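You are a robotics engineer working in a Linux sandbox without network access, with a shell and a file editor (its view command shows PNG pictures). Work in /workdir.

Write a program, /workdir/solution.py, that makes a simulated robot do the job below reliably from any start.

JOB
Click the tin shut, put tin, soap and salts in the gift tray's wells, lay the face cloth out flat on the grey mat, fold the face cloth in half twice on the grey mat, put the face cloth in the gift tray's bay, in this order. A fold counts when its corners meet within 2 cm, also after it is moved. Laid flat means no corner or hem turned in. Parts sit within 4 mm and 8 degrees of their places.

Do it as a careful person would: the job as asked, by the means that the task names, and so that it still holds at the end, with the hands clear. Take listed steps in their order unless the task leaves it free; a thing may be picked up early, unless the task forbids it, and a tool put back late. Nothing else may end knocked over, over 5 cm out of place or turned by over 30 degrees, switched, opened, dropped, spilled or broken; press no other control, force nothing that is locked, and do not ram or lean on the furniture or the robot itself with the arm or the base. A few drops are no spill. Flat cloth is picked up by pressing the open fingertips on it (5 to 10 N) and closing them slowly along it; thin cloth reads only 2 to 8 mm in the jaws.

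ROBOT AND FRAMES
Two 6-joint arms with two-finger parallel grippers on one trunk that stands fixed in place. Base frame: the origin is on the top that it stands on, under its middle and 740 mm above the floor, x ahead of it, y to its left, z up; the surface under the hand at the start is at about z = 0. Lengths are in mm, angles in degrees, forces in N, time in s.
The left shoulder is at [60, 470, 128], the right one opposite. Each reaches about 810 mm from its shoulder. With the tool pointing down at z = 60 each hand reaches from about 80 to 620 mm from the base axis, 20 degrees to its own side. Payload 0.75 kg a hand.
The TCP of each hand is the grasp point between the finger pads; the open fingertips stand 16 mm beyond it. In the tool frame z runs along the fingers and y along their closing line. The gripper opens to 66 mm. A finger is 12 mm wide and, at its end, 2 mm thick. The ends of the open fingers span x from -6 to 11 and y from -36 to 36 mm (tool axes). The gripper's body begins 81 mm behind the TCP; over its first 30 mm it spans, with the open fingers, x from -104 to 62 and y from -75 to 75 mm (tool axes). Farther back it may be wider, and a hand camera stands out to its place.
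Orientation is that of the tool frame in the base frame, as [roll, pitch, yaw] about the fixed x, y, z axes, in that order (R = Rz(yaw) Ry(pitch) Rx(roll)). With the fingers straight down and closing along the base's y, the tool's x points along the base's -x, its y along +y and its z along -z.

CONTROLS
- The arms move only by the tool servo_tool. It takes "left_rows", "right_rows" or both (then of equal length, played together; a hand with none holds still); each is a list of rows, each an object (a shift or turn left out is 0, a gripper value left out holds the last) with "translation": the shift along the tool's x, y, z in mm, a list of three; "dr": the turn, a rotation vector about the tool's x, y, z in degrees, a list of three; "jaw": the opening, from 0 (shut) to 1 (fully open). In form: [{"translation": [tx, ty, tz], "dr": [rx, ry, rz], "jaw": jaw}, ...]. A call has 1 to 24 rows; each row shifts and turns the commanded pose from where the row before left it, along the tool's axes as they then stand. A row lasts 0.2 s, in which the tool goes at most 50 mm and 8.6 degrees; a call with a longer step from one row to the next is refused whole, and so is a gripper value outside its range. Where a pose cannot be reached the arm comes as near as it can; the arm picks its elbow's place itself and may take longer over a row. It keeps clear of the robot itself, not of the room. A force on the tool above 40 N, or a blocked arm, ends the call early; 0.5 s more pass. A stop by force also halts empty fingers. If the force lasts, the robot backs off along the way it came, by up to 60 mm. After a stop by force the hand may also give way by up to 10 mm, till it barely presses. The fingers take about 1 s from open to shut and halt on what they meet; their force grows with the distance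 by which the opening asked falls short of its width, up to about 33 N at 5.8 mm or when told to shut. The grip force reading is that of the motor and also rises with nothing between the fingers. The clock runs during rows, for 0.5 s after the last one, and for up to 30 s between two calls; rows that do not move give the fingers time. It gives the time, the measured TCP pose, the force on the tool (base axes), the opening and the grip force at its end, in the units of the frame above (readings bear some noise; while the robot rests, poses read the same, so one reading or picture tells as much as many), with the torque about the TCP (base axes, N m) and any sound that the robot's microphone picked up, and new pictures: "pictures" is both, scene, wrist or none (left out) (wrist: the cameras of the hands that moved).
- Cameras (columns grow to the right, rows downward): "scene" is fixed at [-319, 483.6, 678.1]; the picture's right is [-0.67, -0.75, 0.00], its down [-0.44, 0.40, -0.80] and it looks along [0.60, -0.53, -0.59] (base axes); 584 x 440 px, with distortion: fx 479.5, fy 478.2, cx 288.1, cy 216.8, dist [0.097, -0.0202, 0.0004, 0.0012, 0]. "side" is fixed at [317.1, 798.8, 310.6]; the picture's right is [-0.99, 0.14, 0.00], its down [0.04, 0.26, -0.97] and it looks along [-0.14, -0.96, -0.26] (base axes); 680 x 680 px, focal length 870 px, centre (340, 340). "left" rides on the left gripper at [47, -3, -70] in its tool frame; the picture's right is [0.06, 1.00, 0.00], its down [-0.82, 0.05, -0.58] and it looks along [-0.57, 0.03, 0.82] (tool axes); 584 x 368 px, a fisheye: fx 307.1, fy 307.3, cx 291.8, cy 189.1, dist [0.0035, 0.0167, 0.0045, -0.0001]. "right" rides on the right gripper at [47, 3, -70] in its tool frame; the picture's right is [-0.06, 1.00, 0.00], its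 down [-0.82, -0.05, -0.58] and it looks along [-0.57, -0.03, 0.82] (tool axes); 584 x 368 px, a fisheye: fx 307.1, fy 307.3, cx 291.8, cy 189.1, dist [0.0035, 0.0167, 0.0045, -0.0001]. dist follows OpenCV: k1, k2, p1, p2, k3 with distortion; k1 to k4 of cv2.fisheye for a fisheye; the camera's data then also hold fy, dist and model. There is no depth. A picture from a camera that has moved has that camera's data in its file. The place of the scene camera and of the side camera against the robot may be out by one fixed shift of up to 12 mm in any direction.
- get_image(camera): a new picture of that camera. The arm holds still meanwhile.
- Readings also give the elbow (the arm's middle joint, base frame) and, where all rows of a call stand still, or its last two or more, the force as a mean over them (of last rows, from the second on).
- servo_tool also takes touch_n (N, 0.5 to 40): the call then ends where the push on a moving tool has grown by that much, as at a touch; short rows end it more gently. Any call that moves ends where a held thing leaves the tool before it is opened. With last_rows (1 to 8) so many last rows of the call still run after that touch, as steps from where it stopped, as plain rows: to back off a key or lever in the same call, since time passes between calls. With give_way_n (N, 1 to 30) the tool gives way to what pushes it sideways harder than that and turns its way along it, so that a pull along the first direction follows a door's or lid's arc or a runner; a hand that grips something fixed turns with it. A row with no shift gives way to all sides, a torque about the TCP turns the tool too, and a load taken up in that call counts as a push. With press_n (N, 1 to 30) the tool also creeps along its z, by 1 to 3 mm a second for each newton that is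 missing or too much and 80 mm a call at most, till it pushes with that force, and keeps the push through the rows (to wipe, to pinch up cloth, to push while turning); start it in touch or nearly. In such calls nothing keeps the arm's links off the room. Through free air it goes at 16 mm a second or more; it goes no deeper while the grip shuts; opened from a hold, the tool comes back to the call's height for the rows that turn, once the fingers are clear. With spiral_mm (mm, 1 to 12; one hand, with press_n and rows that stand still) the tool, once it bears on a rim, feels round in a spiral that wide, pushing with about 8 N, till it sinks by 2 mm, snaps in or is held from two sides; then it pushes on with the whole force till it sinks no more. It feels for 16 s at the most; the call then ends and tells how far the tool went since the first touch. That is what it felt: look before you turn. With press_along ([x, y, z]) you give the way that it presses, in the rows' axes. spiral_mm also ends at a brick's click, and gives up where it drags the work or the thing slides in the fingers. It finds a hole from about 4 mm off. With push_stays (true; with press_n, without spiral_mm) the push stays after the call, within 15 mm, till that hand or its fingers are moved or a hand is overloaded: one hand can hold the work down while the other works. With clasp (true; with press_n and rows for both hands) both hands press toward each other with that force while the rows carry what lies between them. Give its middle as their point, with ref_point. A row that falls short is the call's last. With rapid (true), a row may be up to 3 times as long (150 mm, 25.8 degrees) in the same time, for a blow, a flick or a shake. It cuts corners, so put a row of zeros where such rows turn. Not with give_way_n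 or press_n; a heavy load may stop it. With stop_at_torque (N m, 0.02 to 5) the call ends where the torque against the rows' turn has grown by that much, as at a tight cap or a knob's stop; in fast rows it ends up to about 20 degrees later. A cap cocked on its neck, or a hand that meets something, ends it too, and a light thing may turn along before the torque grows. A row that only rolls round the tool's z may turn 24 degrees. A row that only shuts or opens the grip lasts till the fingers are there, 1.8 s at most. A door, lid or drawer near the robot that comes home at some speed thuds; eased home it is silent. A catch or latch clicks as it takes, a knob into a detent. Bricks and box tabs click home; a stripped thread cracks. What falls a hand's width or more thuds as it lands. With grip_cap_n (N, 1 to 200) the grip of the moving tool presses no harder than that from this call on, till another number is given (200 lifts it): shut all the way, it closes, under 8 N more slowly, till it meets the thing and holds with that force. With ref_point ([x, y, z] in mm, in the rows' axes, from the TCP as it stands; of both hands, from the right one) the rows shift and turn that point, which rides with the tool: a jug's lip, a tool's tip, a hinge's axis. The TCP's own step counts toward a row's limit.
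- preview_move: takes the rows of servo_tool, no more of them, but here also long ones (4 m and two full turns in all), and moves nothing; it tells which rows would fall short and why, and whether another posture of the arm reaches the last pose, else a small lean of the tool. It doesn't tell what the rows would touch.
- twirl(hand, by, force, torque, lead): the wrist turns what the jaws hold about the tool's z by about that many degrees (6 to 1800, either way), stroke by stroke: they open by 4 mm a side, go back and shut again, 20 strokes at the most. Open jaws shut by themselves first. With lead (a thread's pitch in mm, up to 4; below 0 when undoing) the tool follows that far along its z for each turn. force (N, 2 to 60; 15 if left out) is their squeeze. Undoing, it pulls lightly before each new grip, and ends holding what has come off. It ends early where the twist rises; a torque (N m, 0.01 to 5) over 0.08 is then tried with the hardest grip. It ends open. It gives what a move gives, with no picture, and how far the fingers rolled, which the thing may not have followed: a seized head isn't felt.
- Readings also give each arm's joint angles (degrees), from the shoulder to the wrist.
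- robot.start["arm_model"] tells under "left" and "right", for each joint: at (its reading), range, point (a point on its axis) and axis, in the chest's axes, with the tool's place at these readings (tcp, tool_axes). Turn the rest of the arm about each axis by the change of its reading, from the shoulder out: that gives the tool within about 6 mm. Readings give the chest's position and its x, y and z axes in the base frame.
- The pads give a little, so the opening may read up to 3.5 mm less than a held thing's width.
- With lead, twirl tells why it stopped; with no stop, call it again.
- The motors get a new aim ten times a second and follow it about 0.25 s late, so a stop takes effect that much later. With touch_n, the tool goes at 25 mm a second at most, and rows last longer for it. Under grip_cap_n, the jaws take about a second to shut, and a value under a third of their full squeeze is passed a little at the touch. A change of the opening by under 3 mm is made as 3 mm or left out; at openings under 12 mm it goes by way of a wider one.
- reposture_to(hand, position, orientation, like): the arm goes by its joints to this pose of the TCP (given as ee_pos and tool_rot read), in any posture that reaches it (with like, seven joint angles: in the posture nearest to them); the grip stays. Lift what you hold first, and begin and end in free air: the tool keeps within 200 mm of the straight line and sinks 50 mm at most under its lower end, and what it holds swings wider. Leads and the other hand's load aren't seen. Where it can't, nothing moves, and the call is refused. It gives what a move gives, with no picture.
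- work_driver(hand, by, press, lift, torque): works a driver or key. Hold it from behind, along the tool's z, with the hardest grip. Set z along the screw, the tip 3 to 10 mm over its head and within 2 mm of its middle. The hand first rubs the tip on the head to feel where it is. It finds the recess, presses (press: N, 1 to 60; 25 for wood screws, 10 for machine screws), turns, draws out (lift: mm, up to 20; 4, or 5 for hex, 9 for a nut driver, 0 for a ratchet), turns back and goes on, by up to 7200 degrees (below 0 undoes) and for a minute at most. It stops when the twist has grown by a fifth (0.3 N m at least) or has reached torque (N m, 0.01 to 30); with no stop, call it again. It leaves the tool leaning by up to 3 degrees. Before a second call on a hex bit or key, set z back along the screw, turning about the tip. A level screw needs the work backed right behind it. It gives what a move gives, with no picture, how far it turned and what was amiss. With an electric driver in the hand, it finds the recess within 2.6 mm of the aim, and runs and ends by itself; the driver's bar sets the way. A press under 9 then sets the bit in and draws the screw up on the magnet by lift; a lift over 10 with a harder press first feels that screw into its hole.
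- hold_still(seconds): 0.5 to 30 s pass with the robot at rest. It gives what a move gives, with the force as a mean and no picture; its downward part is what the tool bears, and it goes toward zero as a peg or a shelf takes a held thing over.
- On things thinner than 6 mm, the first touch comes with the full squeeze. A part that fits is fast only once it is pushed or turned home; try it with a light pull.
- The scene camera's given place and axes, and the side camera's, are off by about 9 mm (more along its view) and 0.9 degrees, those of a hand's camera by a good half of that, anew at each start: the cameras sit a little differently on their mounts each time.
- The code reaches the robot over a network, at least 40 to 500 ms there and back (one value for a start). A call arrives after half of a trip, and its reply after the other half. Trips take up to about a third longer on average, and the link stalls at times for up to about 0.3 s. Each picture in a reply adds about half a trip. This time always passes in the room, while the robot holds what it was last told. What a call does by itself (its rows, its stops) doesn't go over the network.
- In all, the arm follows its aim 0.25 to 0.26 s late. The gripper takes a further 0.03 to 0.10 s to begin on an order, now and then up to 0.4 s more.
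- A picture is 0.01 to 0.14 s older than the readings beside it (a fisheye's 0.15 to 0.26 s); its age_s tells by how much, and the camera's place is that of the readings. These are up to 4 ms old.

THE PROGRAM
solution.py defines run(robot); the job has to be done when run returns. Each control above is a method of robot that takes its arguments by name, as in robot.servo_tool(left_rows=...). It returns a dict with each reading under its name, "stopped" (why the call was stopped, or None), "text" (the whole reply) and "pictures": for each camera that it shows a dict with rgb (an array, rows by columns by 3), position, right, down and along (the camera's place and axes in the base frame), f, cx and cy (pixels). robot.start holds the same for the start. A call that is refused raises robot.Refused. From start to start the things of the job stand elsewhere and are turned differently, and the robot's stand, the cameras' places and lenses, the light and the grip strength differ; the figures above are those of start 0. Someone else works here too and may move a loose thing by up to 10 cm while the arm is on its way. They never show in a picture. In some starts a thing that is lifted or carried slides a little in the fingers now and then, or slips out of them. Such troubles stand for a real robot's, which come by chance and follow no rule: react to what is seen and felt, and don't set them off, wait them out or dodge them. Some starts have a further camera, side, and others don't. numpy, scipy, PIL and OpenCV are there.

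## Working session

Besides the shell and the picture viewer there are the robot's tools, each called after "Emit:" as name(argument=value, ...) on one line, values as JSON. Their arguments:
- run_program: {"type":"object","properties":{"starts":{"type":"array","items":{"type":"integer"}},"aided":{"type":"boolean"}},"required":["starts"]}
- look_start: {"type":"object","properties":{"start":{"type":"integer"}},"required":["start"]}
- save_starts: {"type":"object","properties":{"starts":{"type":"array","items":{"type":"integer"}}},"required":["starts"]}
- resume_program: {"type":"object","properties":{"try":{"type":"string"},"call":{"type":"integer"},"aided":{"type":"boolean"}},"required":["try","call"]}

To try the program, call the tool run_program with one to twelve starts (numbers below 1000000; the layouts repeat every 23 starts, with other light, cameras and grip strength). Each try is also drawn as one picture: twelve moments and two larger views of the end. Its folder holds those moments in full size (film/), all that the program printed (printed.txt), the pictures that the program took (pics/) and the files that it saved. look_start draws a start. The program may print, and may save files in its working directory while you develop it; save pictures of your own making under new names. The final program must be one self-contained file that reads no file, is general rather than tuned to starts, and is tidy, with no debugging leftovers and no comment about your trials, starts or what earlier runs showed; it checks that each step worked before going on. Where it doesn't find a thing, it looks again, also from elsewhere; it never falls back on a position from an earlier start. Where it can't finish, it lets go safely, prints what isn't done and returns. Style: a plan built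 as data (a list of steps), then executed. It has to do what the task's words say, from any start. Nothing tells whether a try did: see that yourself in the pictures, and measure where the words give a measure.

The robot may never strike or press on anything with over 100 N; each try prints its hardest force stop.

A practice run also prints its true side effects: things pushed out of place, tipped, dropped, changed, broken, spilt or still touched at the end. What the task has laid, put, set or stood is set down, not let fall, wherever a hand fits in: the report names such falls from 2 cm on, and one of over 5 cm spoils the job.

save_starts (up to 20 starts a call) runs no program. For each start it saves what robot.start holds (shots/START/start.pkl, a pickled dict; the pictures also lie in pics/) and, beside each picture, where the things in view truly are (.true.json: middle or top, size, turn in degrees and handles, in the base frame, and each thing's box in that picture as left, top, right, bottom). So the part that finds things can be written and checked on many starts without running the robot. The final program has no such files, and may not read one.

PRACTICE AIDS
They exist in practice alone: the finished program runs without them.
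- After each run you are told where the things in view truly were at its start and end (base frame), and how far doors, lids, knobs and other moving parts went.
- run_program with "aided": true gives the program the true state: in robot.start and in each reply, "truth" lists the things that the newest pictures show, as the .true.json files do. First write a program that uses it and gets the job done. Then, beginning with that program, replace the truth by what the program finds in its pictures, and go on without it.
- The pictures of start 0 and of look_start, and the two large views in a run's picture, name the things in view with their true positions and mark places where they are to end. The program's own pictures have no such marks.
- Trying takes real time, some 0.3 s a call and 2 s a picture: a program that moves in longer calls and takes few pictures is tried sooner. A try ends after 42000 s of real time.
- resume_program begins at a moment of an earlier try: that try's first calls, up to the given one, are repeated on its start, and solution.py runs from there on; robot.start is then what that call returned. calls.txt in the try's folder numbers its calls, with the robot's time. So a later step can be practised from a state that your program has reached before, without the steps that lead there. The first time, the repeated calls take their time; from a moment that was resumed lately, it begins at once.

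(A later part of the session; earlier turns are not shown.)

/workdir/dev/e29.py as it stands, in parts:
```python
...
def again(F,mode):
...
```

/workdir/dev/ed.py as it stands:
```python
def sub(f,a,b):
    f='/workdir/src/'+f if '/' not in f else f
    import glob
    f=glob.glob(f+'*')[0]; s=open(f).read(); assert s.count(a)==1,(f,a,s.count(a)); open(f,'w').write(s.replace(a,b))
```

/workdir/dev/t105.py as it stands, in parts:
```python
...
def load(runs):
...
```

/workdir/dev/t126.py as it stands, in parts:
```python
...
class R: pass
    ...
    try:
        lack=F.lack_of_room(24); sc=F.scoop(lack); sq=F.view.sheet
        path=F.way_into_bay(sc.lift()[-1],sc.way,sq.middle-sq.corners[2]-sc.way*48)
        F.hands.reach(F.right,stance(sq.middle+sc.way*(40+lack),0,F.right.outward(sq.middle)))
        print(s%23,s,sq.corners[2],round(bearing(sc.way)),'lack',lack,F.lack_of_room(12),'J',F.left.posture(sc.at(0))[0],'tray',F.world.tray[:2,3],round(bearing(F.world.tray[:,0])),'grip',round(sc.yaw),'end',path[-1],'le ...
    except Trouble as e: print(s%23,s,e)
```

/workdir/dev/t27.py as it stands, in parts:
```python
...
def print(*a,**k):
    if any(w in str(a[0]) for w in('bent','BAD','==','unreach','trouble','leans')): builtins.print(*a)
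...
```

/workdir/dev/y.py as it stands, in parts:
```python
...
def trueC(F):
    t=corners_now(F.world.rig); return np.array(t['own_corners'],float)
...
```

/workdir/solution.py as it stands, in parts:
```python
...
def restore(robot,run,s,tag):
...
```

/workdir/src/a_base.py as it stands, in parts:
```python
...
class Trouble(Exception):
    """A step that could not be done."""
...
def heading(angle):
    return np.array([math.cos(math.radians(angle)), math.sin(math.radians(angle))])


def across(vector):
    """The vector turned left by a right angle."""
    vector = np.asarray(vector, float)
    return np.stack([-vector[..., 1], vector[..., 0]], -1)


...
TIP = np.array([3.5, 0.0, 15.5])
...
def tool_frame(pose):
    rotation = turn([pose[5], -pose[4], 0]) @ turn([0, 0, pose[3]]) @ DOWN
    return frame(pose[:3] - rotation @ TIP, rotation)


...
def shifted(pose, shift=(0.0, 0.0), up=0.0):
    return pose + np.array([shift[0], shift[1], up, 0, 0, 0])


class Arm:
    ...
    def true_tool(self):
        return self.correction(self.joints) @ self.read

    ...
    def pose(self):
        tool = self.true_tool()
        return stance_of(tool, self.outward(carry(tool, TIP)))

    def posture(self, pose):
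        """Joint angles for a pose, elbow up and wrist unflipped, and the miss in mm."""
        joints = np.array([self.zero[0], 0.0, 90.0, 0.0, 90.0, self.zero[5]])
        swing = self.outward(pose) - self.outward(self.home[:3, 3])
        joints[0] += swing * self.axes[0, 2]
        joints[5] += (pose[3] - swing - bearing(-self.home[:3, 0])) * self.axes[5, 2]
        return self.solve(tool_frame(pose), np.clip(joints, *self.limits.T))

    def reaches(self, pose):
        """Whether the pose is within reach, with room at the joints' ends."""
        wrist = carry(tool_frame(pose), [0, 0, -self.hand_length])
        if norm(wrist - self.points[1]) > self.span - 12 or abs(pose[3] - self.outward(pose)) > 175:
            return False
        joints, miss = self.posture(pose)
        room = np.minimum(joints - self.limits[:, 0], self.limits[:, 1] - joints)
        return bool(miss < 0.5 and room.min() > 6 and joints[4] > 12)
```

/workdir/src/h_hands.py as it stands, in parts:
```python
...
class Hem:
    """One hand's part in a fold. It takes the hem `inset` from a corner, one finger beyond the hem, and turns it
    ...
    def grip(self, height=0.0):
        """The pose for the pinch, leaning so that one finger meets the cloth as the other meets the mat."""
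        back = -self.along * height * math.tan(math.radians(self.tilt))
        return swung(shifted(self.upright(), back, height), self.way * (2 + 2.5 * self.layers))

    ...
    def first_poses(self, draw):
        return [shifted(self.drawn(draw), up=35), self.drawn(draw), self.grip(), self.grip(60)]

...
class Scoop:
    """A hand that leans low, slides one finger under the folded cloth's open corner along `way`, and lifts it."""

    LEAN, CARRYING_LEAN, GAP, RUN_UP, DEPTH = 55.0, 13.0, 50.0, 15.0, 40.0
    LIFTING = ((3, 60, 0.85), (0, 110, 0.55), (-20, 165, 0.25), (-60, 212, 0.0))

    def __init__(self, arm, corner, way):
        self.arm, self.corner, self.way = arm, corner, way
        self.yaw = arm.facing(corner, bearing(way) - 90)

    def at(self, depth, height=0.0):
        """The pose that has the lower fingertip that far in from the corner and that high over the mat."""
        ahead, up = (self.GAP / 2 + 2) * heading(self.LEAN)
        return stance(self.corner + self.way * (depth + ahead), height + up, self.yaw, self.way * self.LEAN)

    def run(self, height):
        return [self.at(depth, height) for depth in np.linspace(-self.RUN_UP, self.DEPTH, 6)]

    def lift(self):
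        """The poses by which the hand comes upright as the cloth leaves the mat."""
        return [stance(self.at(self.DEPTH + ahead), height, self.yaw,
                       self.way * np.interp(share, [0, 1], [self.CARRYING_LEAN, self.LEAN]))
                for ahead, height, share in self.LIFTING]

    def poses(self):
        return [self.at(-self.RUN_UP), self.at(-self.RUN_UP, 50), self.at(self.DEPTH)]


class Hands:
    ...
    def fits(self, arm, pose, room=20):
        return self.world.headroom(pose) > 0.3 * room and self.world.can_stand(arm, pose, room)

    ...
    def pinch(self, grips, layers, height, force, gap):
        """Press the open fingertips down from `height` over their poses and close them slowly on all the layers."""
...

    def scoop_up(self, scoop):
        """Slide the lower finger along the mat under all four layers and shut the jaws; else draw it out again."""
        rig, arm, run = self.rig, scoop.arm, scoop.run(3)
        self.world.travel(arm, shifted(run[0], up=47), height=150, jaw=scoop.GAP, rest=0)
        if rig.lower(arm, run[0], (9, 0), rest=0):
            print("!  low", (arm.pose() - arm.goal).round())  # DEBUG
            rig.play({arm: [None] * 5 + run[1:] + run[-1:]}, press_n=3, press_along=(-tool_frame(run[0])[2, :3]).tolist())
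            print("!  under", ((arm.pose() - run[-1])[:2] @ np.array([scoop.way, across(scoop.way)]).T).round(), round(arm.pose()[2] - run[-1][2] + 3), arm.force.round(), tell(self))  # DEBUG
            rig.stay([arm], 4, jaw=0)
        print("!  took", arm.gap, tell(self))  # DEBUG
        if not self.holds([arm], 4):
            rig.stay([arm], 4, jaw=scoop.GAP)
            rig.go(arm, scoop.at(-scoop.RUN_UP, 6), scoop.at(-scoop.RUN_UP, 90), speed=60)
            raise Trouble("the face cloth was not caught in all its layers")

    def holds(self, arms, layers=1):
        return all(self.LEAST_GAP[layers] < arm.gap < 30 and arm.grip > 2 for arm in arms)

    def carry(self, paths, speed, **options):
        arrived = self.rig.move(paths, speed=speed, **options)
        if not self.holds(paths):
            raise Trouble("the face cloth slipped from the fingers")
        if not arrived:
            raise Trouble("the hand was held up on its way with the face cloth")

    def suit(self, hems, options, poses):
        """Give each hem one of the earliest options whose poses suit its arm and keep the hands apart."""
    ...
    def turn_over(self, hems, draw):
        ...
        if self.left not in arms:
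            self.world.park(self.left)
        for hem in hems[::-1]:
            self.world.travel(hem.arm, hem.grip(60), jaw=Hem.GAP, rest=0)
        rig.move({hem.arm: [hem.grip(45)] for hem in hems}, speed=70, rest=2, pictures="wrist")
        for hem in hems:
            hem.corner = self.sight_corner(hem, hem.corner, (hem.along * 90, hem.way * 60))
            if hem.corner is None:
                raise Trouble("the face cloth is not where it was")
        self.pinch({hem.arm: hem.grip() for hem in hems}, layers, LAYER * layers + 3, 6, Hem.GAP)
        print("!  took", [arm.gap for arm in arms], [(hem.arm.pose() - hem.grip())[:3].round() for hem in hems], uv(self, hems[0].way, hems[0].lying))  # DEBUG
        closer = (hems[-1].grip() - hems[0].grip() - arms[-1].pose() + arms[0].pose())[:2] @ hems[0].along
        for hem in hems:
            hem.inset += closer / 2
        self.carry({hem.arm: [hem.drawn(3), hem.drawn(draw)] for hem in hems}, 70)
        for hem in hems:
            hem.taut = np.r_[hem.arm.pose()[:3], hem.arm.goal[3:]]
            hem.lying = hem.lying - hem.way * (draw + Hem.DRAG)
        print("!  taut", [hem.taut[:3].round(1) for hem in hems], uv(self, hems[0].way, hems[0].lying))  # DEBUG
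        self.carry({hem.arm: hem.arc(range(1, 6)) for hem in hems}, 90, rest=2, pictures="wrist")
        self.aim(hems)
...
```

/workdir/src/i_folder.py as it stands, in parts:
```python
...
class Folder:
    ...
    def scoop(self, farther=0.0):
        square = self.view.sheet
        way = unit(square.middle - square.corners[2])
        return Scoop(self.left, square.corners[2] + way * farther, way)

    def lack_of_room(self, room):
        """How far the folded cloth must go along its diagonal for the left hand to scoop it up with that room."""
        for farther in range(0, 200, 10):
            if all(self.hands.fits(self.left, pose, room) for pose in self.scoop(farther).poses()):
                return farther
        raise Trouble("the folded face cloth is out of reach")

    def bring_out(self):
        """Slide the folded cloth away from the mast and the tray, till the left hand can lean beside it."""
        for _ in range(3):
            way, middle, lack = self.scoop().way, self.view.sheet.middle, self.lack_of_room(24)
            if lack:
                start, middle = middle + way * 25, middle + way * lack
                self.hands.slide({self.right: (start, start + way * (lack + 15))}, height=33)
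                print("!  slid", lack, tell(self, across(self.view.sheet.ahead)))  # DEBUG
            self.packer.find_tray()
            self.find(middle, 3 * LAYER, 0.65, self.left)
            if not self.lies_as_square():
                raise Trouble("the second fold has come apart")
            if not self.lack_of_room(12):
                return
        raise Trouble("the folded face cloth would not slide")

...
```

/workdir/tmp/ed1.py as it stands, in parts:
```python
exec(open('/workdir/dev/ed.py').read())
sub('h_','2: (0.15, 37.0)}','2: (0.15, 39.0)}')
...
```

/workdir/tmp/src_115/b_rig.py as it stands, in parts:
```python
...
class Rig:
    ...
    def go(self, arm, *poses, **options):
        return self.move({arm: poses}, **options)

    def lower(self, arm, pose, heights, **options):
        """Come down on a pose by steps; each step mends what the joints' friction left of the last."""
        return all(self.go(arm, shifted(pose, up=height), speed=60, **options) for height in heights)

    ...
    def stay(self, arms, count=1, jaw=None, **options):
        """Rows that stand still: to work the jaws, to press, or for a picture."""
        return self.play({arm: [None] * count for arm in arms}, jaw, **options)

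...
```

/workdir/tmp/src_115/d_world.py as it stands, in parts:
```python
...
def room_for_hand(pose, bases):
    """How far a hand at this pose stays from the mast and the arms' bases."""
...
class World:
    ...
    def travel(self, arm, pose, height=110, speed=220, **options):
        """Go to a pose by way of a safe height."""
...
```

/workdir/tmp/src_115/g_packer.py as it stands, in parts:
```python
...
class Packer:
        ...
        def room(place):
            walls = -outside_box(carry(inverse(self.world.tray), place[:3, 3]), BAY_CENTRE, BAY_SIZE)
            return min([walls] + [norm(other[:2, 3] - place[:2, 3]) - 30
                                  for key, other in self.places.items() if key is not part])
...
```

```bash
cd /workdir; cat > tmp/edit.py <<'EOF'
exec(open('/workdir/dev/ed.py').read())
s=open('/workdir/src/h_hands.py').read()
a=s.index('    def scoop_up'); b=s.index('    def holds(')
s=s[:a]+'''    def scoop_up(self, scoop):
        """Feel for the mat, skim along it under all four layers and shut the jaws; else draw out again. The finger
        goes slowly, and too far at first: on its way back the lowest layer sheds the slack that it was pushed into."""
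        rig, arm, start = self.rig, scoop.arm, scoop.at(-scoop.RUN_UP)
        self.world.travel(arm, shifted(start, up=50), height=150, jaw=scoop.GAP, rest=0)
        C0 = trueC(self)  # DEBUG
        if rig.lower(arm, start, (12, 3), rest=0):
            rig.stay([arm], 5, press_n=2, press_along=(-tool_frame(start)[2, :3]).tolist())
            skim = arm.pose()[2] - start[2] + 0.5
            if all(rig.go(arm, scoop.at(depth, skim), speed=10) for depth in (scoop.DEEPEST, scoop.DEPTH)):
                print("!  under %.1f" % skim, ((arm.pose() - arm.goal)[:2] @ np.array([scoop.way, across(scoop.way)]).T).round(), ((C0[:, :2] - scoop.corner) @ np.array([scoop.way, across(scoop.way)]).T).round().T.tolist())  # DEBUG
                rig.stay([arm], 4, jaw=0, pictures="wrist")  # DEBUG
                rig.stay([arm], 4, jaw=0)
        k = (carry(arm.true_tool(), TIP) - trueC(self)) @ arm.true_tool()[:3, 2]; e = k + C0[:, :2] @ scoop.way - np.array([3, 2, 1, 0]) * 3.66  # DEBUG
        print("!  took", arm.gap, k.round(), "LOSS", (e[:3].mean() - e).round())  # DEBUG
        if not self.holds([arm], 4):
            rig.stay([arm], 4, jaw=scoop.GAP)
            rig.go(arm, shifted(start, up=6), shifted(start, up=90), speed=40)
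            raise Trouble("the face cloth was not caught in all its layers")

'''.replace('''                rig.stay([arm], 4, jaw=0, pictures="wrist")  # DEBUG
''','')+s[b:]
a=s.index('    def run(self, height)'); b=s.index('    def lift(')
s=s[:a]+s[b:]
open('/workdir/src/h_hands.py','w').write(s)
sub('h_','''    LEAN, CARRYING_LEAN, GAP, RUN_UP, DEPTH = 55.0, 13.0, 50.0, 15.0, 40.0
''','''    LEAN, CARRYING_LEAN, GAP = 55.0, 13.0, 50.0
    RUN_UP, DEEPEST, DEPTH = 15.0, 52.0, 36.0
''')
sub('h_',"self.at(self.DEPTH)]","self.at(self.DEEPEST)]")
sub('h_','''                raise Trouble("the face cloth is not where it was")
        self.pinch(''','''                raise Trouble("the face cloth is not where it was")
        if not all(self.fits(hem.arm, hem.grip(), 8) for hem in hems):
            self.suit(hems, self.STARTS, lambda hem: hem.first_poses(draw))
            print("!  retilt", [hem.tilt for hem in hems])  # DEBUG
        self.pinch(''')
sub('a_','''        """Whether the pose is within reach, with room at the joints' ends."""''','''        """Whether the pose is within reach, with room at the joints' ends and between the hand and its own arm."""''')
sub('a_','''        return bool(miss < 0.5 and room.min() > 6 and joints[4] > 12)''','''        cramped = joints[2] > 152 and abs(joints[5]) > 100
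        return bool(miss < 0.5 and room.min() > 6 and joints[4] > 12 and not cramped)''')
sub('i_',"self.lack_of_room(24)","self.lack_of_room(42)")
sub('i_',"self.lack_of_room(12)","self.lack_of_room(28)")
EOF
python3 tmp/edit.py; sed -i 's/lack_of_room(24)/lack_of_room(42)/; s/lack_of_room(12)/lack_of_room(28)/' dev/t126.py; python3 dev/t126.py | sort -n | cut -c1-150
cat > tmp/t.py <<'EOF'
exec(open('/workdir/dev/t126.py').read().split('seen=set()')[0])
for s,tags in ((756,'11'),(758,'11'),(754,'11'),(748,'11')):
    r=R(); r.start=pickle.load(open('/workdir/runs/116_start%d/log.pkl'%s,'rb'))['out']; F=restore(r,116,s,tags); W=F.world
    for c,b in (((170,-87),-50),((160,-103),-42),((170,-110),-43),((173,-115),-47),((185,-99),-52),((177,-110),-50)):
        sc=Scoop(F.left,np.array(c,float),heading(b)); print(c,round(min(room_for_hand(p,[a.base for a in W.arms]) for p in sc.poses())),end='; ')
    print(); break
r=R(); r.start=pickle.load(open('/workdir/runs/116_start753/log.pkl','rb'))['out']; F=restore(r,116,753,'8'); F.world.places
c=np.array([120.,-322]); hem=Hem(F.right,(c,c+[140,0]),(c+[0,285],c+[140,285]),50,2)
for tilt in (0,4,-4,-8): hem.tilt=tilt; print(tilt,hem.grip(),F.right.posture(hem.grip())[0],F.hands.fits(F.right,hem.grip(),8))
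EOF
python3 tmp/t.py
```

```text
0 759 [150. -79.] -50 lack 60 40 J [ 87.  39.  88. -82.  30.  14.] tray [280. 176.] 148 grip -140 end [ 290.  262.   19. -167.    3.  -13.] lean [49, 
3 601 [139. -63.] -44 lack 70 60 J [ 89.  38.  89. -80.  35.  16.] tray [260. 194.] -96 grip -134 end [ 186.  240.   19. -141.    8.  -10.] lean [49, 
4 602 [153. -71.] -51 lack 60 40 J [ 87.  37.  91. -85.  28.  16.] tray [195. 213.] -86 grip -141 end [ 114.  246.   19. -131.   10.   -9.] lean [49, 
5 603 [142. -73.] -45 lack 70 50 J [ 88.  40.  86. -78.  35.  14.] tray [285. 222.] 104 grip -135 end [ 282.  258.   19. -121.   11.   -7.] lean [49, 
6 604 [150. -77.] -50 lack 60 40 J [ 87.  38.  89. -83.  30.  15.] tray [230. 187.] -172 grip -140 end [ 182.  260.   19. -127.   10.   -8.] lean [49,
7 605 [146. -81.] -47 lack 60 50 J [ 88.  40.  86. -79.  33.  14.] tray [252. 187.] -176 grip -137 end [ 210.  262.   19. -131.   10.   -9.] lean [49,
8 606 [150. -72.] -49 lack 60 50 J [ 87.  38.  90. -83.  31.  16.] tray [259. 222.] 41 grip -139 end [232. 195.  19. -94.  13.  -1.] lean [49, 36, 26,
9 607 [137. -75.] -44 lack 70 60 J [ 89.  40.  85. -77.  36.  13.] tray [254. 221.] -136 grip -134 end [174. 251.  19. -91.  13.  -0.] lean [49, 36, 2
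10 608 [128. -52.] -48 lack 90 80 J [ 88.  38.  89. -82.  32.  15.] tray [264. 206.] -8 grip -138 end [ 225.  210.   19. -143.    8.  -10.] lean [49, 
11 724 [148. -85.] -47 lack 60 40 J [ 88.  40.  85. -78.  33.  12.] tray [266. 171.] -38 grip -137 end [ 235.  188.   19. -173.    1.  -13.] lean [49,
12 748 [142. -74.] -47 lack 70 50 J [ 88.  40.  86. -79.  33.  13.] tray [228. 210.] -76 grip -137 end [ 141.  228.   19. -121.   11.   -7.] lean [49,
13 749 [151. -50.] -56 lack 70 60 J [ 85.  35.  96. -94.  23.  22.] tray [248. 201.] 38 grip -146 end [ 280.  221.   19. -187.   -1.  -13.] lean [49, 
14 750 [ 179. -119.] -44 lack 10 0 J [ 89.  41.  84. -76.  37.  13.] tray [315. 238.] 146 grip -134 end [ 326.  329.   19. -169.    3.  -13.] lean [49
15 751 [139. -79.] -45 lack 70 50 J [ 89.  41.  84. -77.  35.  12.] tray [273. 230.] 44 grip -135 end [245. 201.  19. -91.  13.  -0.] lean [49, 36, 29
16 752 [146. -81.] -48 lack 60 50 J [ 88.  39.  87. -80.  33.  14.] tray [261. 222.] -102 grip -138 end [ 192.  274.   19. -147.    7.  -11.] lean [49
17 730 [138. -85.] -46 lack 60 50 J [ 89.  40.  85. -78.  35.  13.] tray [284. 179.] 138 grip -136 end [ 309.  261.   19. -177.    1.  -13.] lean [49,
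18 754 [131. -75.] -46 lack 80 60 J [ 89.  41.  83. -76.  35.  12.] tray [312. 190.] 92 grip -136 end [ 314.  228.   19. -133.    9.   -9.] lean [49, 
19 755 [133. -76.] -44 lack 70 60 J [ 89.  40.  85. -77.  37.  14.] tray [138. 230.] 111 grip -134 end [ 128.  266.   19. -114.   12.   -5.] lean [49,
20 756 [169. -87.] -50 lack 40 20 J [ 86.  38.  90. -84.  29.  16.] tray [247. 207.] 93 grip -140 end [ 245.  248.   19. -132.   10.   -9.] lean [49, 
21 757 [145. -68.] -46 lack 70 50 J [ 88.  39.  88. -80.  34.  15.] tray [231. 209.] -172 grip -136 end [ 182.  283.   19. -127.   10.   -8.] lean [49
22 758 [ 173. -109.] -44 lack 20 10 J [ 89.  40.  85. -77.  36.  14.] tray [253. 164.] -145 grip -134 end [ 177.  206.   19. -100.   13.   -2.] lean [
(170, -87) 19; (160, -103) 13; (170, -110) 25; (173, -115) 30; (185, -99) 38; (177, -110) 32; 
0 [ 170. -306.    0.  180.    0.    7.] [  52.  -17.  154.    7.   38. -133.] False
4 [ 170. -306.    0.  180.    4.    7.] [  57.  -19.  156.    1.   35. -124.] False
-4 [ 170. -306.    0.  180.   -4.    7.] [  49.  -15.  152.   12.   41. -140.] False
-8 [ 170. -306.    0.  180.   -8.    7.] [  45.  -13.  150.   15.   44. -146.] True
```

```bash
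cd /workdir; sed -i 's/lack_of_room(42)/lack_of_room(48)/; s/lack_of_room(28)/lack_of_room(33)/' src/i_folder.py; dev/pbuild.sh
```

```text
(no output)
```

Emit:
run_program(starts=[760,761,762,763,764,765,766,767,768,769,770,776], aided=true)

```text
start 760: the program ran to its end; ended at 629 s after 230 calls; force stops 0; side effects: none; picture: runs/126_start760/film.png
truly, at the start (base frame, mm): scrub tin middle [242.0, 87.0, 23.0], turned 88.0 degrees; soap bar middle [340.0, 181.0, 20.0], turned 80.0 degrees; bath salt tube middle [244.0, 187.0, 37.0], turned 88.0 degrees; tin lid middle [339.0, 85.0, 12.0], turned 88.0 degrees; face cloth middle [306.0, -437.0, 22.0], its own corners [[272.0, -508.0, 3.0], [355.0, -454.0, 3.0], [352.0, -302.0, 3.0], [209.0, -481.0, 4.0]], 33% lying open; grey mat top [185.0, -110.0, 0.0], turned 90.0 degrees; gift tray's bay top [297.0, 135.0, 6.0], turned 88.0 degrees; gift tray middle [256.0, 136.0, 12.0], turned 88.0 degrees
truly, at the end (base frame, mm): scrub tin middle [147.0, 73.0, 29.0], turned 86.0 degrees; soap bar middle [149.0, 146.0, 28.0], turned 88.0 degrees; bath salt tube middle [152.0, 217.0, 37.0], turned 87.0 degrees; tin lid middle [147.0, 73.0, 44.0], turned 87.0 degrees; face cloth middle [284.0, 131.0, 18.0], its own corners [[221.0, 187.0, 27.0], [222.0, 200.0, 23.0], [222.0, 206.0, 17.0], [213.0, 200.0, 13.0]], 26% lying open; grey mat top [185.0, -110.0, 0.0], turned 90.0 degrees; gift tray's bay top [297.0, 135.0, 6.0], turned 88.0 degrees; gift tray middle [256.0, 136.0, 12.0], turned 88.0 degrees; cotton bud pot middle [675.0, -380.0, 48.0], turned -75.0 degrees; jar candle middle [665.0, -500.0, 45.0], turned -100.0 degrees
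wall 918 s |

start 761: the program ran to its end; ended at 594 s after 206 calls; force stops 0; side effects: none; picture: runs/126_start761/film.png
truly, at the start (base frame, mm): scrub tin middle [237.0, 245.0, 23.0], turned 31.0 degrees; soap bar middle [369.0, 215.0, 20.0], turned 23.0 degrees; bath salt tube middle [321.0, 298.0, 37.0], turned 31.0 degrees; tin lid middle [289.0, 163.0, 12.0], turned 31.0 degrees; face cloth middle [350.0, -418.0, 20.0], its own corners [[304.0, -480.0, 3.0], [399.0, -447.0, 3.0], [419.0, -292.0, 3.0], [246.0, -448.0, 4.0]], 35% lying open; grey mat top [185.0, -110.0, 0.0], turned 90.0 degrees; gift tray's bay top [307.0, 225.0, 6.0], turned 31.0 degrees; gift tray middle [286.0, 260.0, 12.0], turned 31.0 degrees
truly, at the end (base frame, mm): scrub tin middle [173.0, 316.0, 29.0], turned 26.0 degrees; soap bar middle [237.0, 355.0, 28.0], turned 32.0 degrees; bath salt tube middle [296.0, 390.0, 37.0], turned 31.0 degrees; tin lid middle [173.0, 316.0, 44.0], turned 31.0 degrees; face cloth middle [305.0, 215.0, 18.0], its own corners [[222.0, 233.0, 30.0], [219.0, 252.0, 25.0], [213.0, 242.0, 17.0], [215.0, 237.0, 11.0]], 27% lying open; grey mat top [185.0, -110.0, 0.0], turned 90.0 degrees; gift tray's bay top [307.0, 225.0, 6.0], turned 31.0 degrees; gift tray middle [286.0, 260.0, 12.0], turned 31.0 degrees; cotton bud pot middle [675.0, -380.0, 48.0], turned -75.0 degrees; jar candle middle [665.0, -500.0, 45.0], turned -100.0 degrees
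wall 911 s |

start 762: the program ran to its end; ended at 475 s after 187 calls; force stops 0; side effects: none; picture: runs/126_start762/film.png
truly, at the start (base frame, mm): scrub tin middle [267.0, 243.0, 23.0], turned -96.0 degrees; soap bar middle [163.0, 155.0, 20.0], turned -104.0 degrees; bath salt tube middle [259.0, 143.0, 37.0], turned -96.0 degrees; tin lid middle [170.0, 251.0, 12.0], turned -96.0 degrees; face cloth middle [283.0, -552.0, 21.0], its own corners [[271.0, -627.0, 5.0], [336.0, -551.0, 3.0], [285.0, -411.0, 3.0], [194.0, -623.0, 4.0]], 34% lying open; grey mat top [185.0, -210.0, 0.0], turned 90.0 degrees; gift tray's bay top [209.0, 198.0, 6.0], turned -96.0 degrees; gift tray middle [250.0, 194.0, 12.0], turned -96.0 degrees; cotton bud pot middle [675.0, -480.0, 48.0], turned -75.0 degrees
truly, at the end (base frame, mm): scrub tin middle [361.0, 251.0, 29.0], turned -98.0 degrees; soap bar middle [354.0, 175.0, 28.0], turned -96.0 degrees; bath salt tube middle [347.0, 108.0, 37.0], turned -97.0 degrees; tin lid middle [361.0, 251.0, 44.0], turned -97.0 degrees; face cloth middle [206.0, 187.0, 18.0], its own corners [[148.0, 250.0, 30.0], [149.0, 266.0, 25.0], [149.0, 269.0, 16.0], [155.0, 258.0, 9.0]], 27% lying open; grey mat top [185.0, -210.0, 0.0], turned 90.0 degrees; gift tray's bay top [209.0, 198.0, 6.0], turned -96.0 degrees; gift tray middle [250.0, 194.0, 12.0], turned -96.0 degrees; cotton bud pot middle [675.0, -480.0, 48.0], turned -75.0 degrees
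wall 730 s |

start 763: the program ran to its end; ended at 827 s after 319 calls; force stops 0; side effects: none; picture: runs/126_start763/film.png
truly, at the start (base frame, mm): scrub tin middle [204.0, 263.0, 23.0], turned -86.0 degrees; soap bar middle [118.0, 158.0, 20.0], turned -94.0 degrees; bath salt tube middle [213.0, 163.0, 37.0], turned -86.0 degrees; tin lid middle [108.0, 254.0, 12.0], turned -86.0 degrees; face cloth middle [310.0, -505.0, 20.0], its own corners [[286.0, -575.0, 4.0], [364.0, -515.0, 3.0], [335.0, -363.0, 3.0], [205.0, -560.0, 4.0]], 35% lying open; grey mat top [185.0, -210.0, 0.0], turned 90.0 degrees; gift tray's bay top [155.0, 209.0, 6.0], turned -86.0 degrees; gift tray middle [196.0, 212.0, 12.0], turned -86.0 degrees
truly, at the end (base frame, mm): scrub tin middle [297.0, 288.0, 29.0], turned -93.0 degrees; soap bar middle [301.0, 214.0, 28.0], turned -86.0 degrees; bath salt tube middle [308.0, 144.0, 37.0], turned -85.0 degrees; tin lid middle [297.0, 288.0, 44.0], turned -87.0 degrees; face cloth middle [244.0, -178.0, 12.0], its own corners [[185.0, -118.0, 23.0], [186.0, -103.0, 19.0], [182.0, -111.0, 10.0], [174.0, -113.0, 5.0]], 28% lying open; grey mat top [185.0, -210.0, 0.0], turned 90.0 degrees; gift tray's bay top [155.0, 209.0, 6.0], turned -86.0 degrees; gift tray middle [196.0, 212.0, 12.0], turned -86.0 degrees; cotton bud pot middle [675.0, -480.0, 48.0], turned -75.0 degrees
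wall 1011 s |

start 764: the program ran to its end; ended at 561 s after 206 calls; force stops 0; side effects: none; picture: runs/126_start764/film.png
truly, at the start (base frame, mm): scrub tin middle [288.0, 172.0, 23.0], turned 105.0 degrees; soap bar middle [354.0, 290.0, 20.0], turned 97.0 degrees; bath salt tube middle [261.0, 268.0, 37.0], turned 105.0 degrees; tin lid middle [381.0, 198.0, 12.0], turned 105.0 degrees; face cloth middle [271.0, -333.0, 21.0], its own corners [[260.0, -407.0, 5.0], [327.0, -338.0, 3.0], [285.0, -192.0, 3.0], [179.0, -399.0, 5.0]], 35% lying open; grey mat top [185.0, -60.0, 0.0], turned 90.0 degrees; gift tray's bay top [327.0, 233.0, 6.0], turned 105.0 degrees; gift tray middle [287.0, 223.0, 12.0], turned 105.0 degrees; cotton bud pot middle [675.0, -330.0, 48.0], turned -75.0 degrees
truly, at the end (base frame, mm): scrub tin middle [202.0, 132.0, 29.0], turned 100.0 degrees; soap bar middle [182.0, 203.0, 28.0], turned 105.0 degrees; bath salt tube middle [165.0, 271.0, 37.0], turned 103.0 degrees; tin lid middle [202.0, 132.0, 44.0], turned 105.0 degrees; face cloth middle [326.0, 229.0, 18.0], its own corners [[248.0, 264.0, 29.0], [244.0, 274.0, 22.0], [249.0, 284.0, 17.0], [244.0, 274.0, 12.0]], 27% lying open; grey mat top [185.0, -60.0, 0.0], turned 90.0 degrees; gift tray's bay top [327.0, 233.0, 6.0], turned 105.0 degrees; gift tray middle [287.0, 223.0, 12.0], turned 105.0 degrees; jar candle middle [665.0, -450.0, 45.0], turned -100.0 degrees; cotton bud pot middle [675.0, -330.0, 48.0], turned -75.0 degrees
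wall 820 s |

start 765: the program ran to its end; ended at 592 s after 224 calls; force stops 0; side effects: none; picture: runs/126_start765/film.png
truly, at the start (base frame, mm): scrub tin middle [285.0, 184.0, 23.0], turned -173.0 degrees; soap bar middle [176.0, 264.0, 20.0], turned 179.0 degrees; bath salt tube middle [186.0, 169.0, 37.0], turned -173.0 degrees; tin lid middle [270.0, 280.0, 12.0], turned -173.0 degrees; face cloth middle [277.0, -406.0, 22.0], its own corners [[248.0, -476.0, 6.0], [328.0, -418.0, 3.0], [301.0, -267.0, 3.0], [179.0, -457.0, 4.0]], 33% lying open; grey mat top [185.0, -110.0, 0.0], turned 90.0 degrees; gift tray's bay top [229.0, 230.0, 6.0], turned -173.0 degrees; gift tray middle [234.0, 189.0, 12.0], turned -173.0 degrees; cotton bud pot middle [675.0, -380.0, 48.0], turned -75.0 degrees
truly, at the end (base frame, mm): scrub tin middle [315.0, 94.0, 29.0], turned -178.0 degrees; soap bar middle [241.0, 83.0, 28.0], turned -172.0 degrees; bath salt tube middle [172.0, 74.0, 37.0], turned -174.0 degrees; tin lid middle [315.0, 94.0, 44.0], turned -173.0 degrees; face cloth middle [223.0, 221.0, 18.0], its own corners [[157.0, 269.0, 29.0], [146.0, 281.0, 24.0], [147.0, 283.0, 17.0], [145.0, 274.0, 10.0]], 27% lying open; grey mat top [185.0, -110.0, 0.0], turned 90.0 degrees; gift tray's bay top [229.0, 230.0, 6.0], turned -172.0 degrees; gift tray middle [234.0, 189.0, 12.0], turned -172.0 degrees; cotton bud pot middle [675.0, -380.0, 48.0], turned -75.0 degrees; jar candle middle [665.0, -500.0, 45.0], turned -100.0 degrees
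wall 889 s |

start 766: the program ran to its end; ended at 524 s after 188 calls; force stops 0; side effects: none; picture: runs/126_start766/film.png
truly, at the start (base frame, mm): scrub tin middle [304.0, 177.0, 23.0], turned -175.0 degrees; soap bar middle [198.0, 263.0, 20.0], turned 177.0 degrees; bath salt tube middle [204.0, 167.0, 37.0], turned -175.0 degrees; tin lid middle [294.0, 274.0, 12.0], turned -175.0 degrees; face cloth middle [316.0, -575.0, 21.0], its own corners [[284.0, -648.0, 5.0], [366.0, -592.0, 3.0], [358.0, -439.0, 3.0], [210.0, -613.0, 5.0]], 34% lying open; grey mat top [185.0, -210.0, 0.0], turned 90.0 degrees; gift tray's bay top [250.0, 226.0, 6.0], turned -175.0 degrees; gift tray middle [253.0, 185.0, 12.0], turned -175.0 degrees
truly, at the end (base frame, mm): scrub tin middle [329.0, 86.0, 29.0], turned -176.0 degrees; soap bar middle [255.0, 77.0, 28.0], turned -175.0 degrees; bath salt tube middle [186.0, 72.0, 37.0], turned -176.0 degrees; tin lid middle [329.0, 86.0, 44.0], turned -174.0 degrees; face cloth middle [239.0, 215.0, 18.0], its own corners [[171.0, 266.0, 28.0], [170.0, 281.0, 23.0], [167.0, 282.0, 16.0], [166.0, 275.0, 10.0]], 27% lying open; grey mat top [185.0, -210.0, 0.0], turned 90.0 degrees; gift tray's bay top [250.0, 226.0, 6.0], turned -175.0 degrees; gift tray middle [253.0, 185.0, 12.0], turned -175.0 degrees; cotton bud pot middle [675.0, -480.0, 48.0], turned -75.0 degrees
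wall 807 s |

start 767: the program ran to its end; ended at 635 s after 250 calls; force stops 1, the hardest at 48 N; side effects: none; picture: runs/126_start767/film.png
truly, at the start (base frame, mm): scrub tin middle [213.0, 35.0, 23.0], turned 41.0 degrees; soap bar middle [349.0, 29.0, 20.0], turned 33.0 degrees; bath salt tube middle [287.0, 103.0, 37.0], turned 41.0 degrees; tin lid middle [279.0, -36.0, 12.0], turned 41.0 degrees; face cloth middle [294.0, -450.0, 21.0], its own corners [[263.0, -521.0, 5.0], [346.0, -465.0, 3.0], [330.0, -313.0, 3.0], [199.0, -499.0, 6.0]], 34% lying open; grey mat top [185.0, -160.0, 0.0], turned 90.0 degrees; gift tray's bay top [286.0, 28.0, 6.0], turned 41.0 degrees
truly, at the end (base frame, mm): scrub tin middle [143.0, 89.0, 29.0], turned 32.0 degrees; soap bar middle [202.0, 138.0, 28.0], turned 40.0 degrees; bath salt tube middle [253.0, 182.0, 37.0], turned 36.0 degrees; tin lid middle [143.0, 89.0, 44.0], turned 34.0 degrees; face cloth middle [288.0, 10.0, 18.0], its own corners [[295.0, 94.0, 28.0], [311.0, 100.0, 25.0], [303.0, 109.0, 17.0], [297.0, 101.0, 10.0]], 27% lying open; grey mat top [185.0, -160.0, 0.0], turned 90.0 degrees; gift tray's bay top [289.0, 20.0, 6.0], turned 40.0 degrees; gift tray middle [263.0, 52.0, 12.0], turned 40.0 degrees; cotton bud pot middle [675.0, -430.0, 48.0], turned -75.0 degrees
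wall 979 s |

start 768: the program ran to its end; ended at 494 s after 188 calls; force stops 0; side effects: none; picture: runs/126_start768/film.png
truly, at the start (base frame, mm): scrub tin middle [299.0, 244.0, 23.0], turned -136.0 degrees; soap bar middle [163.0, 243.0, 20.0], turned -144.0 degrees; bath salt tube middle [229.0, 173.0, 37.0], turned -136.0 degrees; tin lid middle [230.0, 312.0, 12.0], turned -136.0 degrees; face cloth middle [305.0, -537.0, 21.0], its own corners [[285.0, -610.0, 7.0], [361.0, -547.0, 3.0], [327.0, -397.0, 3.0], [213.0, -598.0, 4.0]], 34% lying open; grey mat top [185.0, -210.0, 0.0], turned 90.0 degrees; gift tray's bay top [226.0, 247.0, 6.0], turned -136.0 degrees; gift tray middle [255.0, 218.0, 12.0], turned -136.0 degrees
truly, at the end (base frame, mm): scrub tin middle [377.0, 189.0, 29.0], turned -142.0 degrees; soap bar middle [325.0, 138.0, 28.0], turned -135.0 degrees; bath salt tube middle [275.0, 89.0, 37.0], turned -136.0 degrees; tin lid middle [377.0, 189.0, 44.0], turned -136.0 degrees; face cloth middle [218.0, 248.0, 18.0], its own corners [[212.0, 332.0, 27.0], [219.0, 342.0, 23.0], [227.0, 343.0, 18.0], [222.0, 343.0, 11.0]], 27% lying open; grey mat top [185.0, -210.0, 0.0], turned 90.0 degrees; gift tray's bay top [226.0, 247.0, 6.0], turned -136.0 degrees; gift tray middle [255.0, 218.0, 12.0], turned -136.0 degrees; cotton bud pot middle [675.0, -480.0, 48.0], turned -75.0 degrees
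wall 748 s |

start 769: the program ran to its end; ended at 544 s after 192 calls; force stops 0; side effects: none; picture: runs/126_start769/film.png
truly, at the start (base frame, mm): scrub tin middle [221.0, 225.0, 23.0], turned -8.0 degrees; soap bar middle [304.0, 118.0, 20.0], turned -16.0 degrees; bath salt tube middle [320.0, 213.0, 37.0], turned -8.0 degrees; tin lid middle [209.0, 129.0, 12.0], turned -8.0 degrees; face cloth middle [302.0, -391.0, 21.0], its own corners [[282.0, -464.0, 8.0], [356.0, -397.0, 3.0], [315.0, -250.0, 3.0], [216.0, -455.0, 5.0]], 33% lying open; grey mat top [185.0, -110.0, 0.0], turned 90.0 degrees; gift tray's bay top [263.0, 166.0, 6.0], turned -8.0 degrees; gift tray middle [269.0, 206.0, 12.0], turned -8.0 degrees
truly, at the end (base frame, mm): scrub tin middle [217.0, 321.0, 29.0], turned -12.0 degrees; soap bar middle [291.0, 309.0, 28.0], turned -9.0 degrees; bath salt tube middle [360.0, 301.0, 37.0], turned -9.0 degrees; tin lid middle [217.0, 321.0, 44.0], turned -9.0 degrees; face cloth middle [257.0, 154.0, 18.0], its own corners [[204.0, 223.0, 30.0], [208.0, 237.0, 21.0], [217.0, 236.0, 16.0], [203.0, 231.0, 11.0]], 26% lying open; grey mat top [185.0, -110.0, 0.0], turned 90.0 degrees; gift tray's bay top [263.0, 166.0, 6.0], turned -8.0 degrees; gift tray middle [269.0, 206.0, 12.0], turned -8.0 degrees; cotton bud pot middle [675.0, -380.0, 48.0], turned -75.0 degrees; jar candle middle [665.0, -500.0, 45.0], turned -100.0 degrees
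wall 824 s |

start 770: the program ran to its end; ended at 614 s after 238 calls; force stops 0; side effects: none; picture: runs/126_start770/film.png
truly, at the start (base frame, mm): scrub tin middle [231.0, 211.0, 23.0], turned -39.0 degrees; soap bar middle [249.0, 76.0, 20.0], turned -47.0 degrees; bath salt tube middle [311.0, 150.0, 37.0], turned -39.0 degrees; tin lid middle [172.0, 134.0, 12.0], turned -39.0 degrees; face cloth middle [285.0, -480.0, 23.0], its own corners [[284.0, -554.0, 6.0], [335.0, -471.0, 3.0], [251.0, -342.0, 3.0], [225.0, -564.0, 4.0]], 31% lying open; grey mat top [185.0, -210.0, 0.0], turned 90.0 degrees; gift tray's bay top [237.0, 138.0, 6.0], turned -39.0 degrees; gift tray middle [263.0, 170.0, 12.0], turned -39.0 degrees; cotton bud pot middle [675.0, -480.0, 48.0], turned -75.0 degrees; jar candle middle [665.0, -600.0, 45.0], turned -100.0 degrees
truly, at the end (base frame, mm): scrub tin middle [276.0, 295.0, 29.0], turned -43.0 degrees; soap bar middle [334.0, 249.0, 28.0], turned -39.0 degrees; bath salt tube middle [388.0, 206.0, 37.0], turned -37.0 degrees; tin lid middle [276.0, 295.0, 44.0], turned -39.0 degrees; face cloth middle [244.0, -199.0, 12.0], its own corners [[186.0, -140.0, 23.0], [180.0, -127.0, 15.0], [183.0, -126.0, 9.0], [175.0, -132.0, 5.0]], 27% lying open; grey mat top [185.0, -210.0, 0.0], turned 90.0 degrees; gift tray's bay top [237.0, 138.0, 6.0], turned -39.0 degrees; gift tray middle [263.0, 170.0, 12.0], turned -39.0 degrees
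wall 770 s |

start 776: the program ran to its end; ended at 614 s after 238 calls; force stops 0; side effects: none; picture: runs/126_start776/film.png
truly, at the start (base frame, mm): scrub tin middle [308.0, 34.0, 23.0], turned 135.0 degrees; soap bar middle [306.0, 170.0, 20.0], turned 127.0 degrees; bath salt tube middle [236.0, 104.0, 37.0], turned 135.0 degrees; tin lid middle [375.0, 104.0, 12.0], turned 135.0 degrees; face cloth middle [287.0, -554.0, 23.0], its own corners [[284.0, -629.0, 5.0], [332.0, -543.0, 3.0], [251.0, -418.0, 3.0], [218.0, -635.0, 4.0]], 31% lying open; grey mat top [185.0, -210.0, 0.0], turned 90.0 degrees; gift tray's bay top [310.0, 107.0, 6.0], turned 135.0 degrees; cotton bud pot middle [675.0, -480.0, 48.0], turned -75.0 degrees; jar candle middle [665.0, -600.0, 45.0], turned -100.0 degrees
truly, at the end (base frame, mm): scrub tin middle [264.0, -40.0, 29.0], turned 135.0 degrees; soap bar middle [211.0, 14.0, 28.0], turned 136.0 degrees; bath salt tube middle [161.0, 60.0, 37.0], turned 141.0 degrees; tin lid middle [264.0, -40.0, 44.0], turned 137.0 degrees; face cloth middle [300.0, 102.0, 19.0], its own corners [[303.0, 179.0, 31.0], [304.0, 197.0, 21.0], [314.0, 191.0, 19.0], [303.0, 193.0, 11.0]], 26% lying open; grey mat top [185.0, -210.0, 0.0], turned 90.0 degrees; gift tray's bay top [318.0, 112.0, 6.0], turned 136.0 degrees; gift tray middle [290.0, 83.0, 12.0], turned 136.0 degrees
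wall 930 s |
```

```bash
cd /workdir; T=stroked,stack,bay python3 dev/t48.py 126 | cut -c1-290; for s in 760 761 762 764 765 766 767 768 769 776; do echo -n "$s "; grep '^!' runs/126_start$s/trace.txt | sed -n '/stack/,$p' | grep 'under\|took\|  bay' | sed 's/!  //; s/<4.*>//' | tr '\n' ' ' | cut -c1-220; echo; done; for s in 763 770; do grep '^!' runs/126_start$s/trace.txt | sed -n '/wiped/,$p' | cut -c1-130 | head -12; done; grep -h "stopped" runs/126_start767/trace.txt | cut -c1-200; grep -l retilt runs/126*/trace.txt
```

```text
start variant         | fold1 R(s,x) L(s,x) | max c0-c1 | c2-c3 | mov-lie  z0 || bay max ...
760                 | 10   7   6 -11 || 13:  -5   2 |  7   9 | -7   4 z22 || 13:  -6   2 |  6  10 | -6   2 z23 || 14:  -7   2 |  6   9 | -8   2 z22 || 19: -13   0 |  6   9 |-10   4 z27
761                 |  6   3   5  -8 || 19: -19  -2 |  5   6 |  1   8 z24 || 18: -17  -6 |  4   6 |  2   8 z24 || 18: -18  -3 |  5   6 |  2   8 z24 || 19: -17  -7 |  5   1 | -1   7 z30
762                 | 10  10   6  -7 || 15: -13   5 |  7   5 | -5   3 z25 || 14: -14   3 |  6   6 | -4   2 z25 || 14: -14   3 |  6   6 | -4   2 z25 || 19: -16   1 | 10  -7 | -6  -3 z30
763                 |  5   5   1  -9 || 15: -15   1 |  2   7 |  2   7 z22 || 15: -15   0 |  2   8 |  2   8 z22 could not bring the face cloth into the left hand's reach: the folded face cloth would not slide could not bring the face cloth into the left hand's reach: the folded face cloth w
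764                 | 12   5   7 -13 || 19:  -9   5 |  7  11 |-11  -1 z26 || 18:  -8   0 |  6  12 | -9  -4 z25 || 19:  -9   1 |  6  11 |-10  -3 z24 || 20: -11   1 |  8   8 |-10  -4 z29
765                 | 12  13   5  -9 || 16: -11  12 |  7   8 | -1   4 z21 || 16: -12  11 |  6   8 | -1   4 z21 || 16: -11  11 |  7   8 | -1   4 z21 || 17: -14   9 |  8   3 | -4   5 z29
766                 | 10   9   5  -9 || 15: -15   3 |  6   8 | -4   6 z22 || 15: -15   3 |  6   8 | -4   6 z22 || 16: -16   2 |  6   8 | -4   6 z22 || 16: -15   0 |  7   2 | -5   4 z28
767                 |  7   3   4  -9 || 16: -16   1 |  4   7 | -2   9 z22 || 15: -15   0 |  4   7 | -2   8 z22 || 15: -15   1 |  5   7 | -3   9 z22 || 17: -16  -5 | 10  -2 | -2   8 z30
768                 | 11   6   5 -10 || 16:  -9   4 |  7   8 | -7  -2 z23 || 17: -11   3 |  6   9 | -8  -3 z22 || 16:  -9   3 |  7   9 | -7  -3 z23 || 19: -12   2 |  3   4 |-10  -2 z27
769                 |  8   7   7 -12 || 18: -15   4 |  7  11 | -7  -2 z23 || 18: -14   2 |  6  11 | -6  -4 z24 || 18: -14   2 |  6  11 | -6  -2 z24 || 18: -14  -2 |  6  13 | -4  -4 z30
770                 | 10  10   5  -9 || 15: -14   6 |  5   8 | -4   4 z23 || 15: -14   6 |  5   8 | -4   4 z23 could not bring the face cloth into the left hand's reach: the second fold has come apart could not bring the face cloth into the left hand's reach: the second fold has come apart
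776                 | 14  12   7 -13 || 16: -11   9 |  7  11 | -3   5 z25 || 15: -11   8 |  7  11 | -3   4 z24 || 16: -12   9 |  7  11 | -2   5 z25 || 17: -13  10 |  5   9 | -7  -0 z31 could not bring the face cloth into the left hand's reach: the second fold has come apart
760 under 1.2 [6. 8.] [[22.0, 15.0, 12.0, 10.0], [-2.0, 1.0, 8.0, -3.0]] took 8.8 [38. 42. 36. 36.] LOSS [-1. -2.  3.  1.] bay  [-3. 12.] 

761 under 1.3 [3. 5.] [[16.0, 6.0, 8.0, 7.0], [-2.0, 12.0, 2.0, -6.0]] took 8.8 [36. 42. 37. 27.] LOSS [-0.  0. -0.  7.] bay  [-4. -8.] 

762 under 0.5 [5. 5.] [[7.0, -6.0, -4.0, -4.0], [-14.0, -7.0, -6.0, -14.0]] took 8.1 [44. 53. 47. 26.] LOSS [-0. -0.  1. 17.] bay  [12. -2.] 

764 under 4.1 [3. 2.] [[18.0, 11.0, 11.0, 9.0], [-8.0, -3.0, 10.0, -2.0]] took 9.4 [30. 35. 28. 23.] LOSS [ 0. -1.  1.  6.] bay  [-4.  1.] 

765 under -1.4 [6. 7.] [[22.0, 6.0, 10.0, 9.0], [3.0, 3.0, 5.0, -4.0]] took 8.6 [37. 50. 41. 33.] LOSS [ 0. -0.  0.  6.] bay  [7. 9.] 

766 under 1.3 [5. 6.] [[26.0, 13.0, 13.0, 12.0], [-6.0, 4.0, 3.0, -7.0]] took 9.0 [35. 43. 39. 30.] LOSS [-1.  0.  0.  7.] bay  [ 9. 10.] 

767 under 0.7 [5. 4.] [[15.0, 4.0, 2.0, 0.0], [-7.0, 3.0, -2.0, -11.0]] took 8.2 [38. 46. 43. 24.] LOSS [ 0. -1.  0. 17.] bay  [-7. -0.] 

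768 under 0.9 [7. 8.] [[18.0, 9.0, 11.0, 9.0], [-11.0, -6.0, 4.0, -7.0]] took 8.6 [39. 46. 37. 30.] LOSS [-0. -1.  2.  6.] bay  [ 6. -8.] 

769 under 1.7 [5. 6.] [[19.0, 7.0, 11.0, 9.0], [-11.0, -2.0, 6.0, -7.0]] took 8.3 [32. 39. 25. 24.] LOSS [-2. -1.  4.  4.] bay  [ -4. -13.] 

776 under 1.9 [6. 5.] [[20.0, 5.0, 9.0, 6.0], [-3.0, -1.0, 3.0, -10.0]] took 8.8 [32. 42. 29. 23.] LOSS [-3. -1.  4.  9.] bay  [ 7. 13.] 

!  wiped -2,7,22 13,7,18 5,4,9 2,-4,5 <4:15 al[-7  8  0 -2] ac[ 4  3  0 -7] z[22 18  9  5] top42>
!  square [136. 137. 150. 137.] 4.9
!  lines 0.032
!  stroked <4:15 al[-7  8  0 -2] ac[ 4  4  0 -8] z[22 18  9  5] top42> [147. -78.]
!  stroked <4:15 al[-7  8  0 -2] ac[ 4  4  0 -8] z[22 18  9  5] top43> [147. -78.]
!  square [136. 136. 151. 135.] 4.3
!  slid 70 <4:15 al[-7  8  0 -2] ac[ 4  3  0 -7] z[22 18  9  5] top43>
!  square [136. 148. 157. 134.] 10.4
!  slid 70 <4:16 al[-7  8  0 -2] ac[ 3  4  1 -8] z[23 19 10  5] top44>
!  square [144. 186. 155. 152.] 25.1
!  slid 40 <4:16 al[-7  8  0 -2] ac[ 3  4  1 -8] z[23 19 10  5] top44>
!  square [142. 181. 154. 154.] 22.9
!  wiped -10,5,23 4,-1,15 4,2,9 -2,-6,5 <4:15 al[-9  5  5  0] ac[ 5 -1  2 -6] z[23 15  9  5] top41>
!  square [141. 136. 145. 138.] 3.8
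!  lines 0.044
!  stroked <4:15 al[-9  5  5  0] ac[ 5 -1  2 -6] z[23 15  9  5] top41> [144. -85.]
!  stroked <4:15 al[-9  5  5  0] ac[ 5 -1  2 -6] z[23 15  9  5] top41> [144. -85.]
!  square [141. 135. 145. 136.] 3.4
!  slid 70 <4:15 al[-9  5  5 -1] ac[ 5 -1  2 -7] z[23 15 10  5] top42>
!  square [165. 188. 146. 135.] 38.3
! could not bring the face cloth into the left hand's reach: the second fold has come apart
!  square [142. 136. 146. 138.] 4.0
!  slid 10 <4:15 al[-9  5  5  0] ac[ 5 -1  2 -6] z[23 15 10  5] top42>
!  square [162. 184. 147. 142.] 33.5
#170 t433.9 w513 R [ 193.5 -310.4   19.5] F[1. 3. 0.] g46.8/0  stops so far: 1, the hardest at 48 N | stopped in row 8 (right hand): the force on the tool passed its limit at 48 N (the readings are fr
runs/126_start762/trace.txt
runs/126_start765/trace.txt
```

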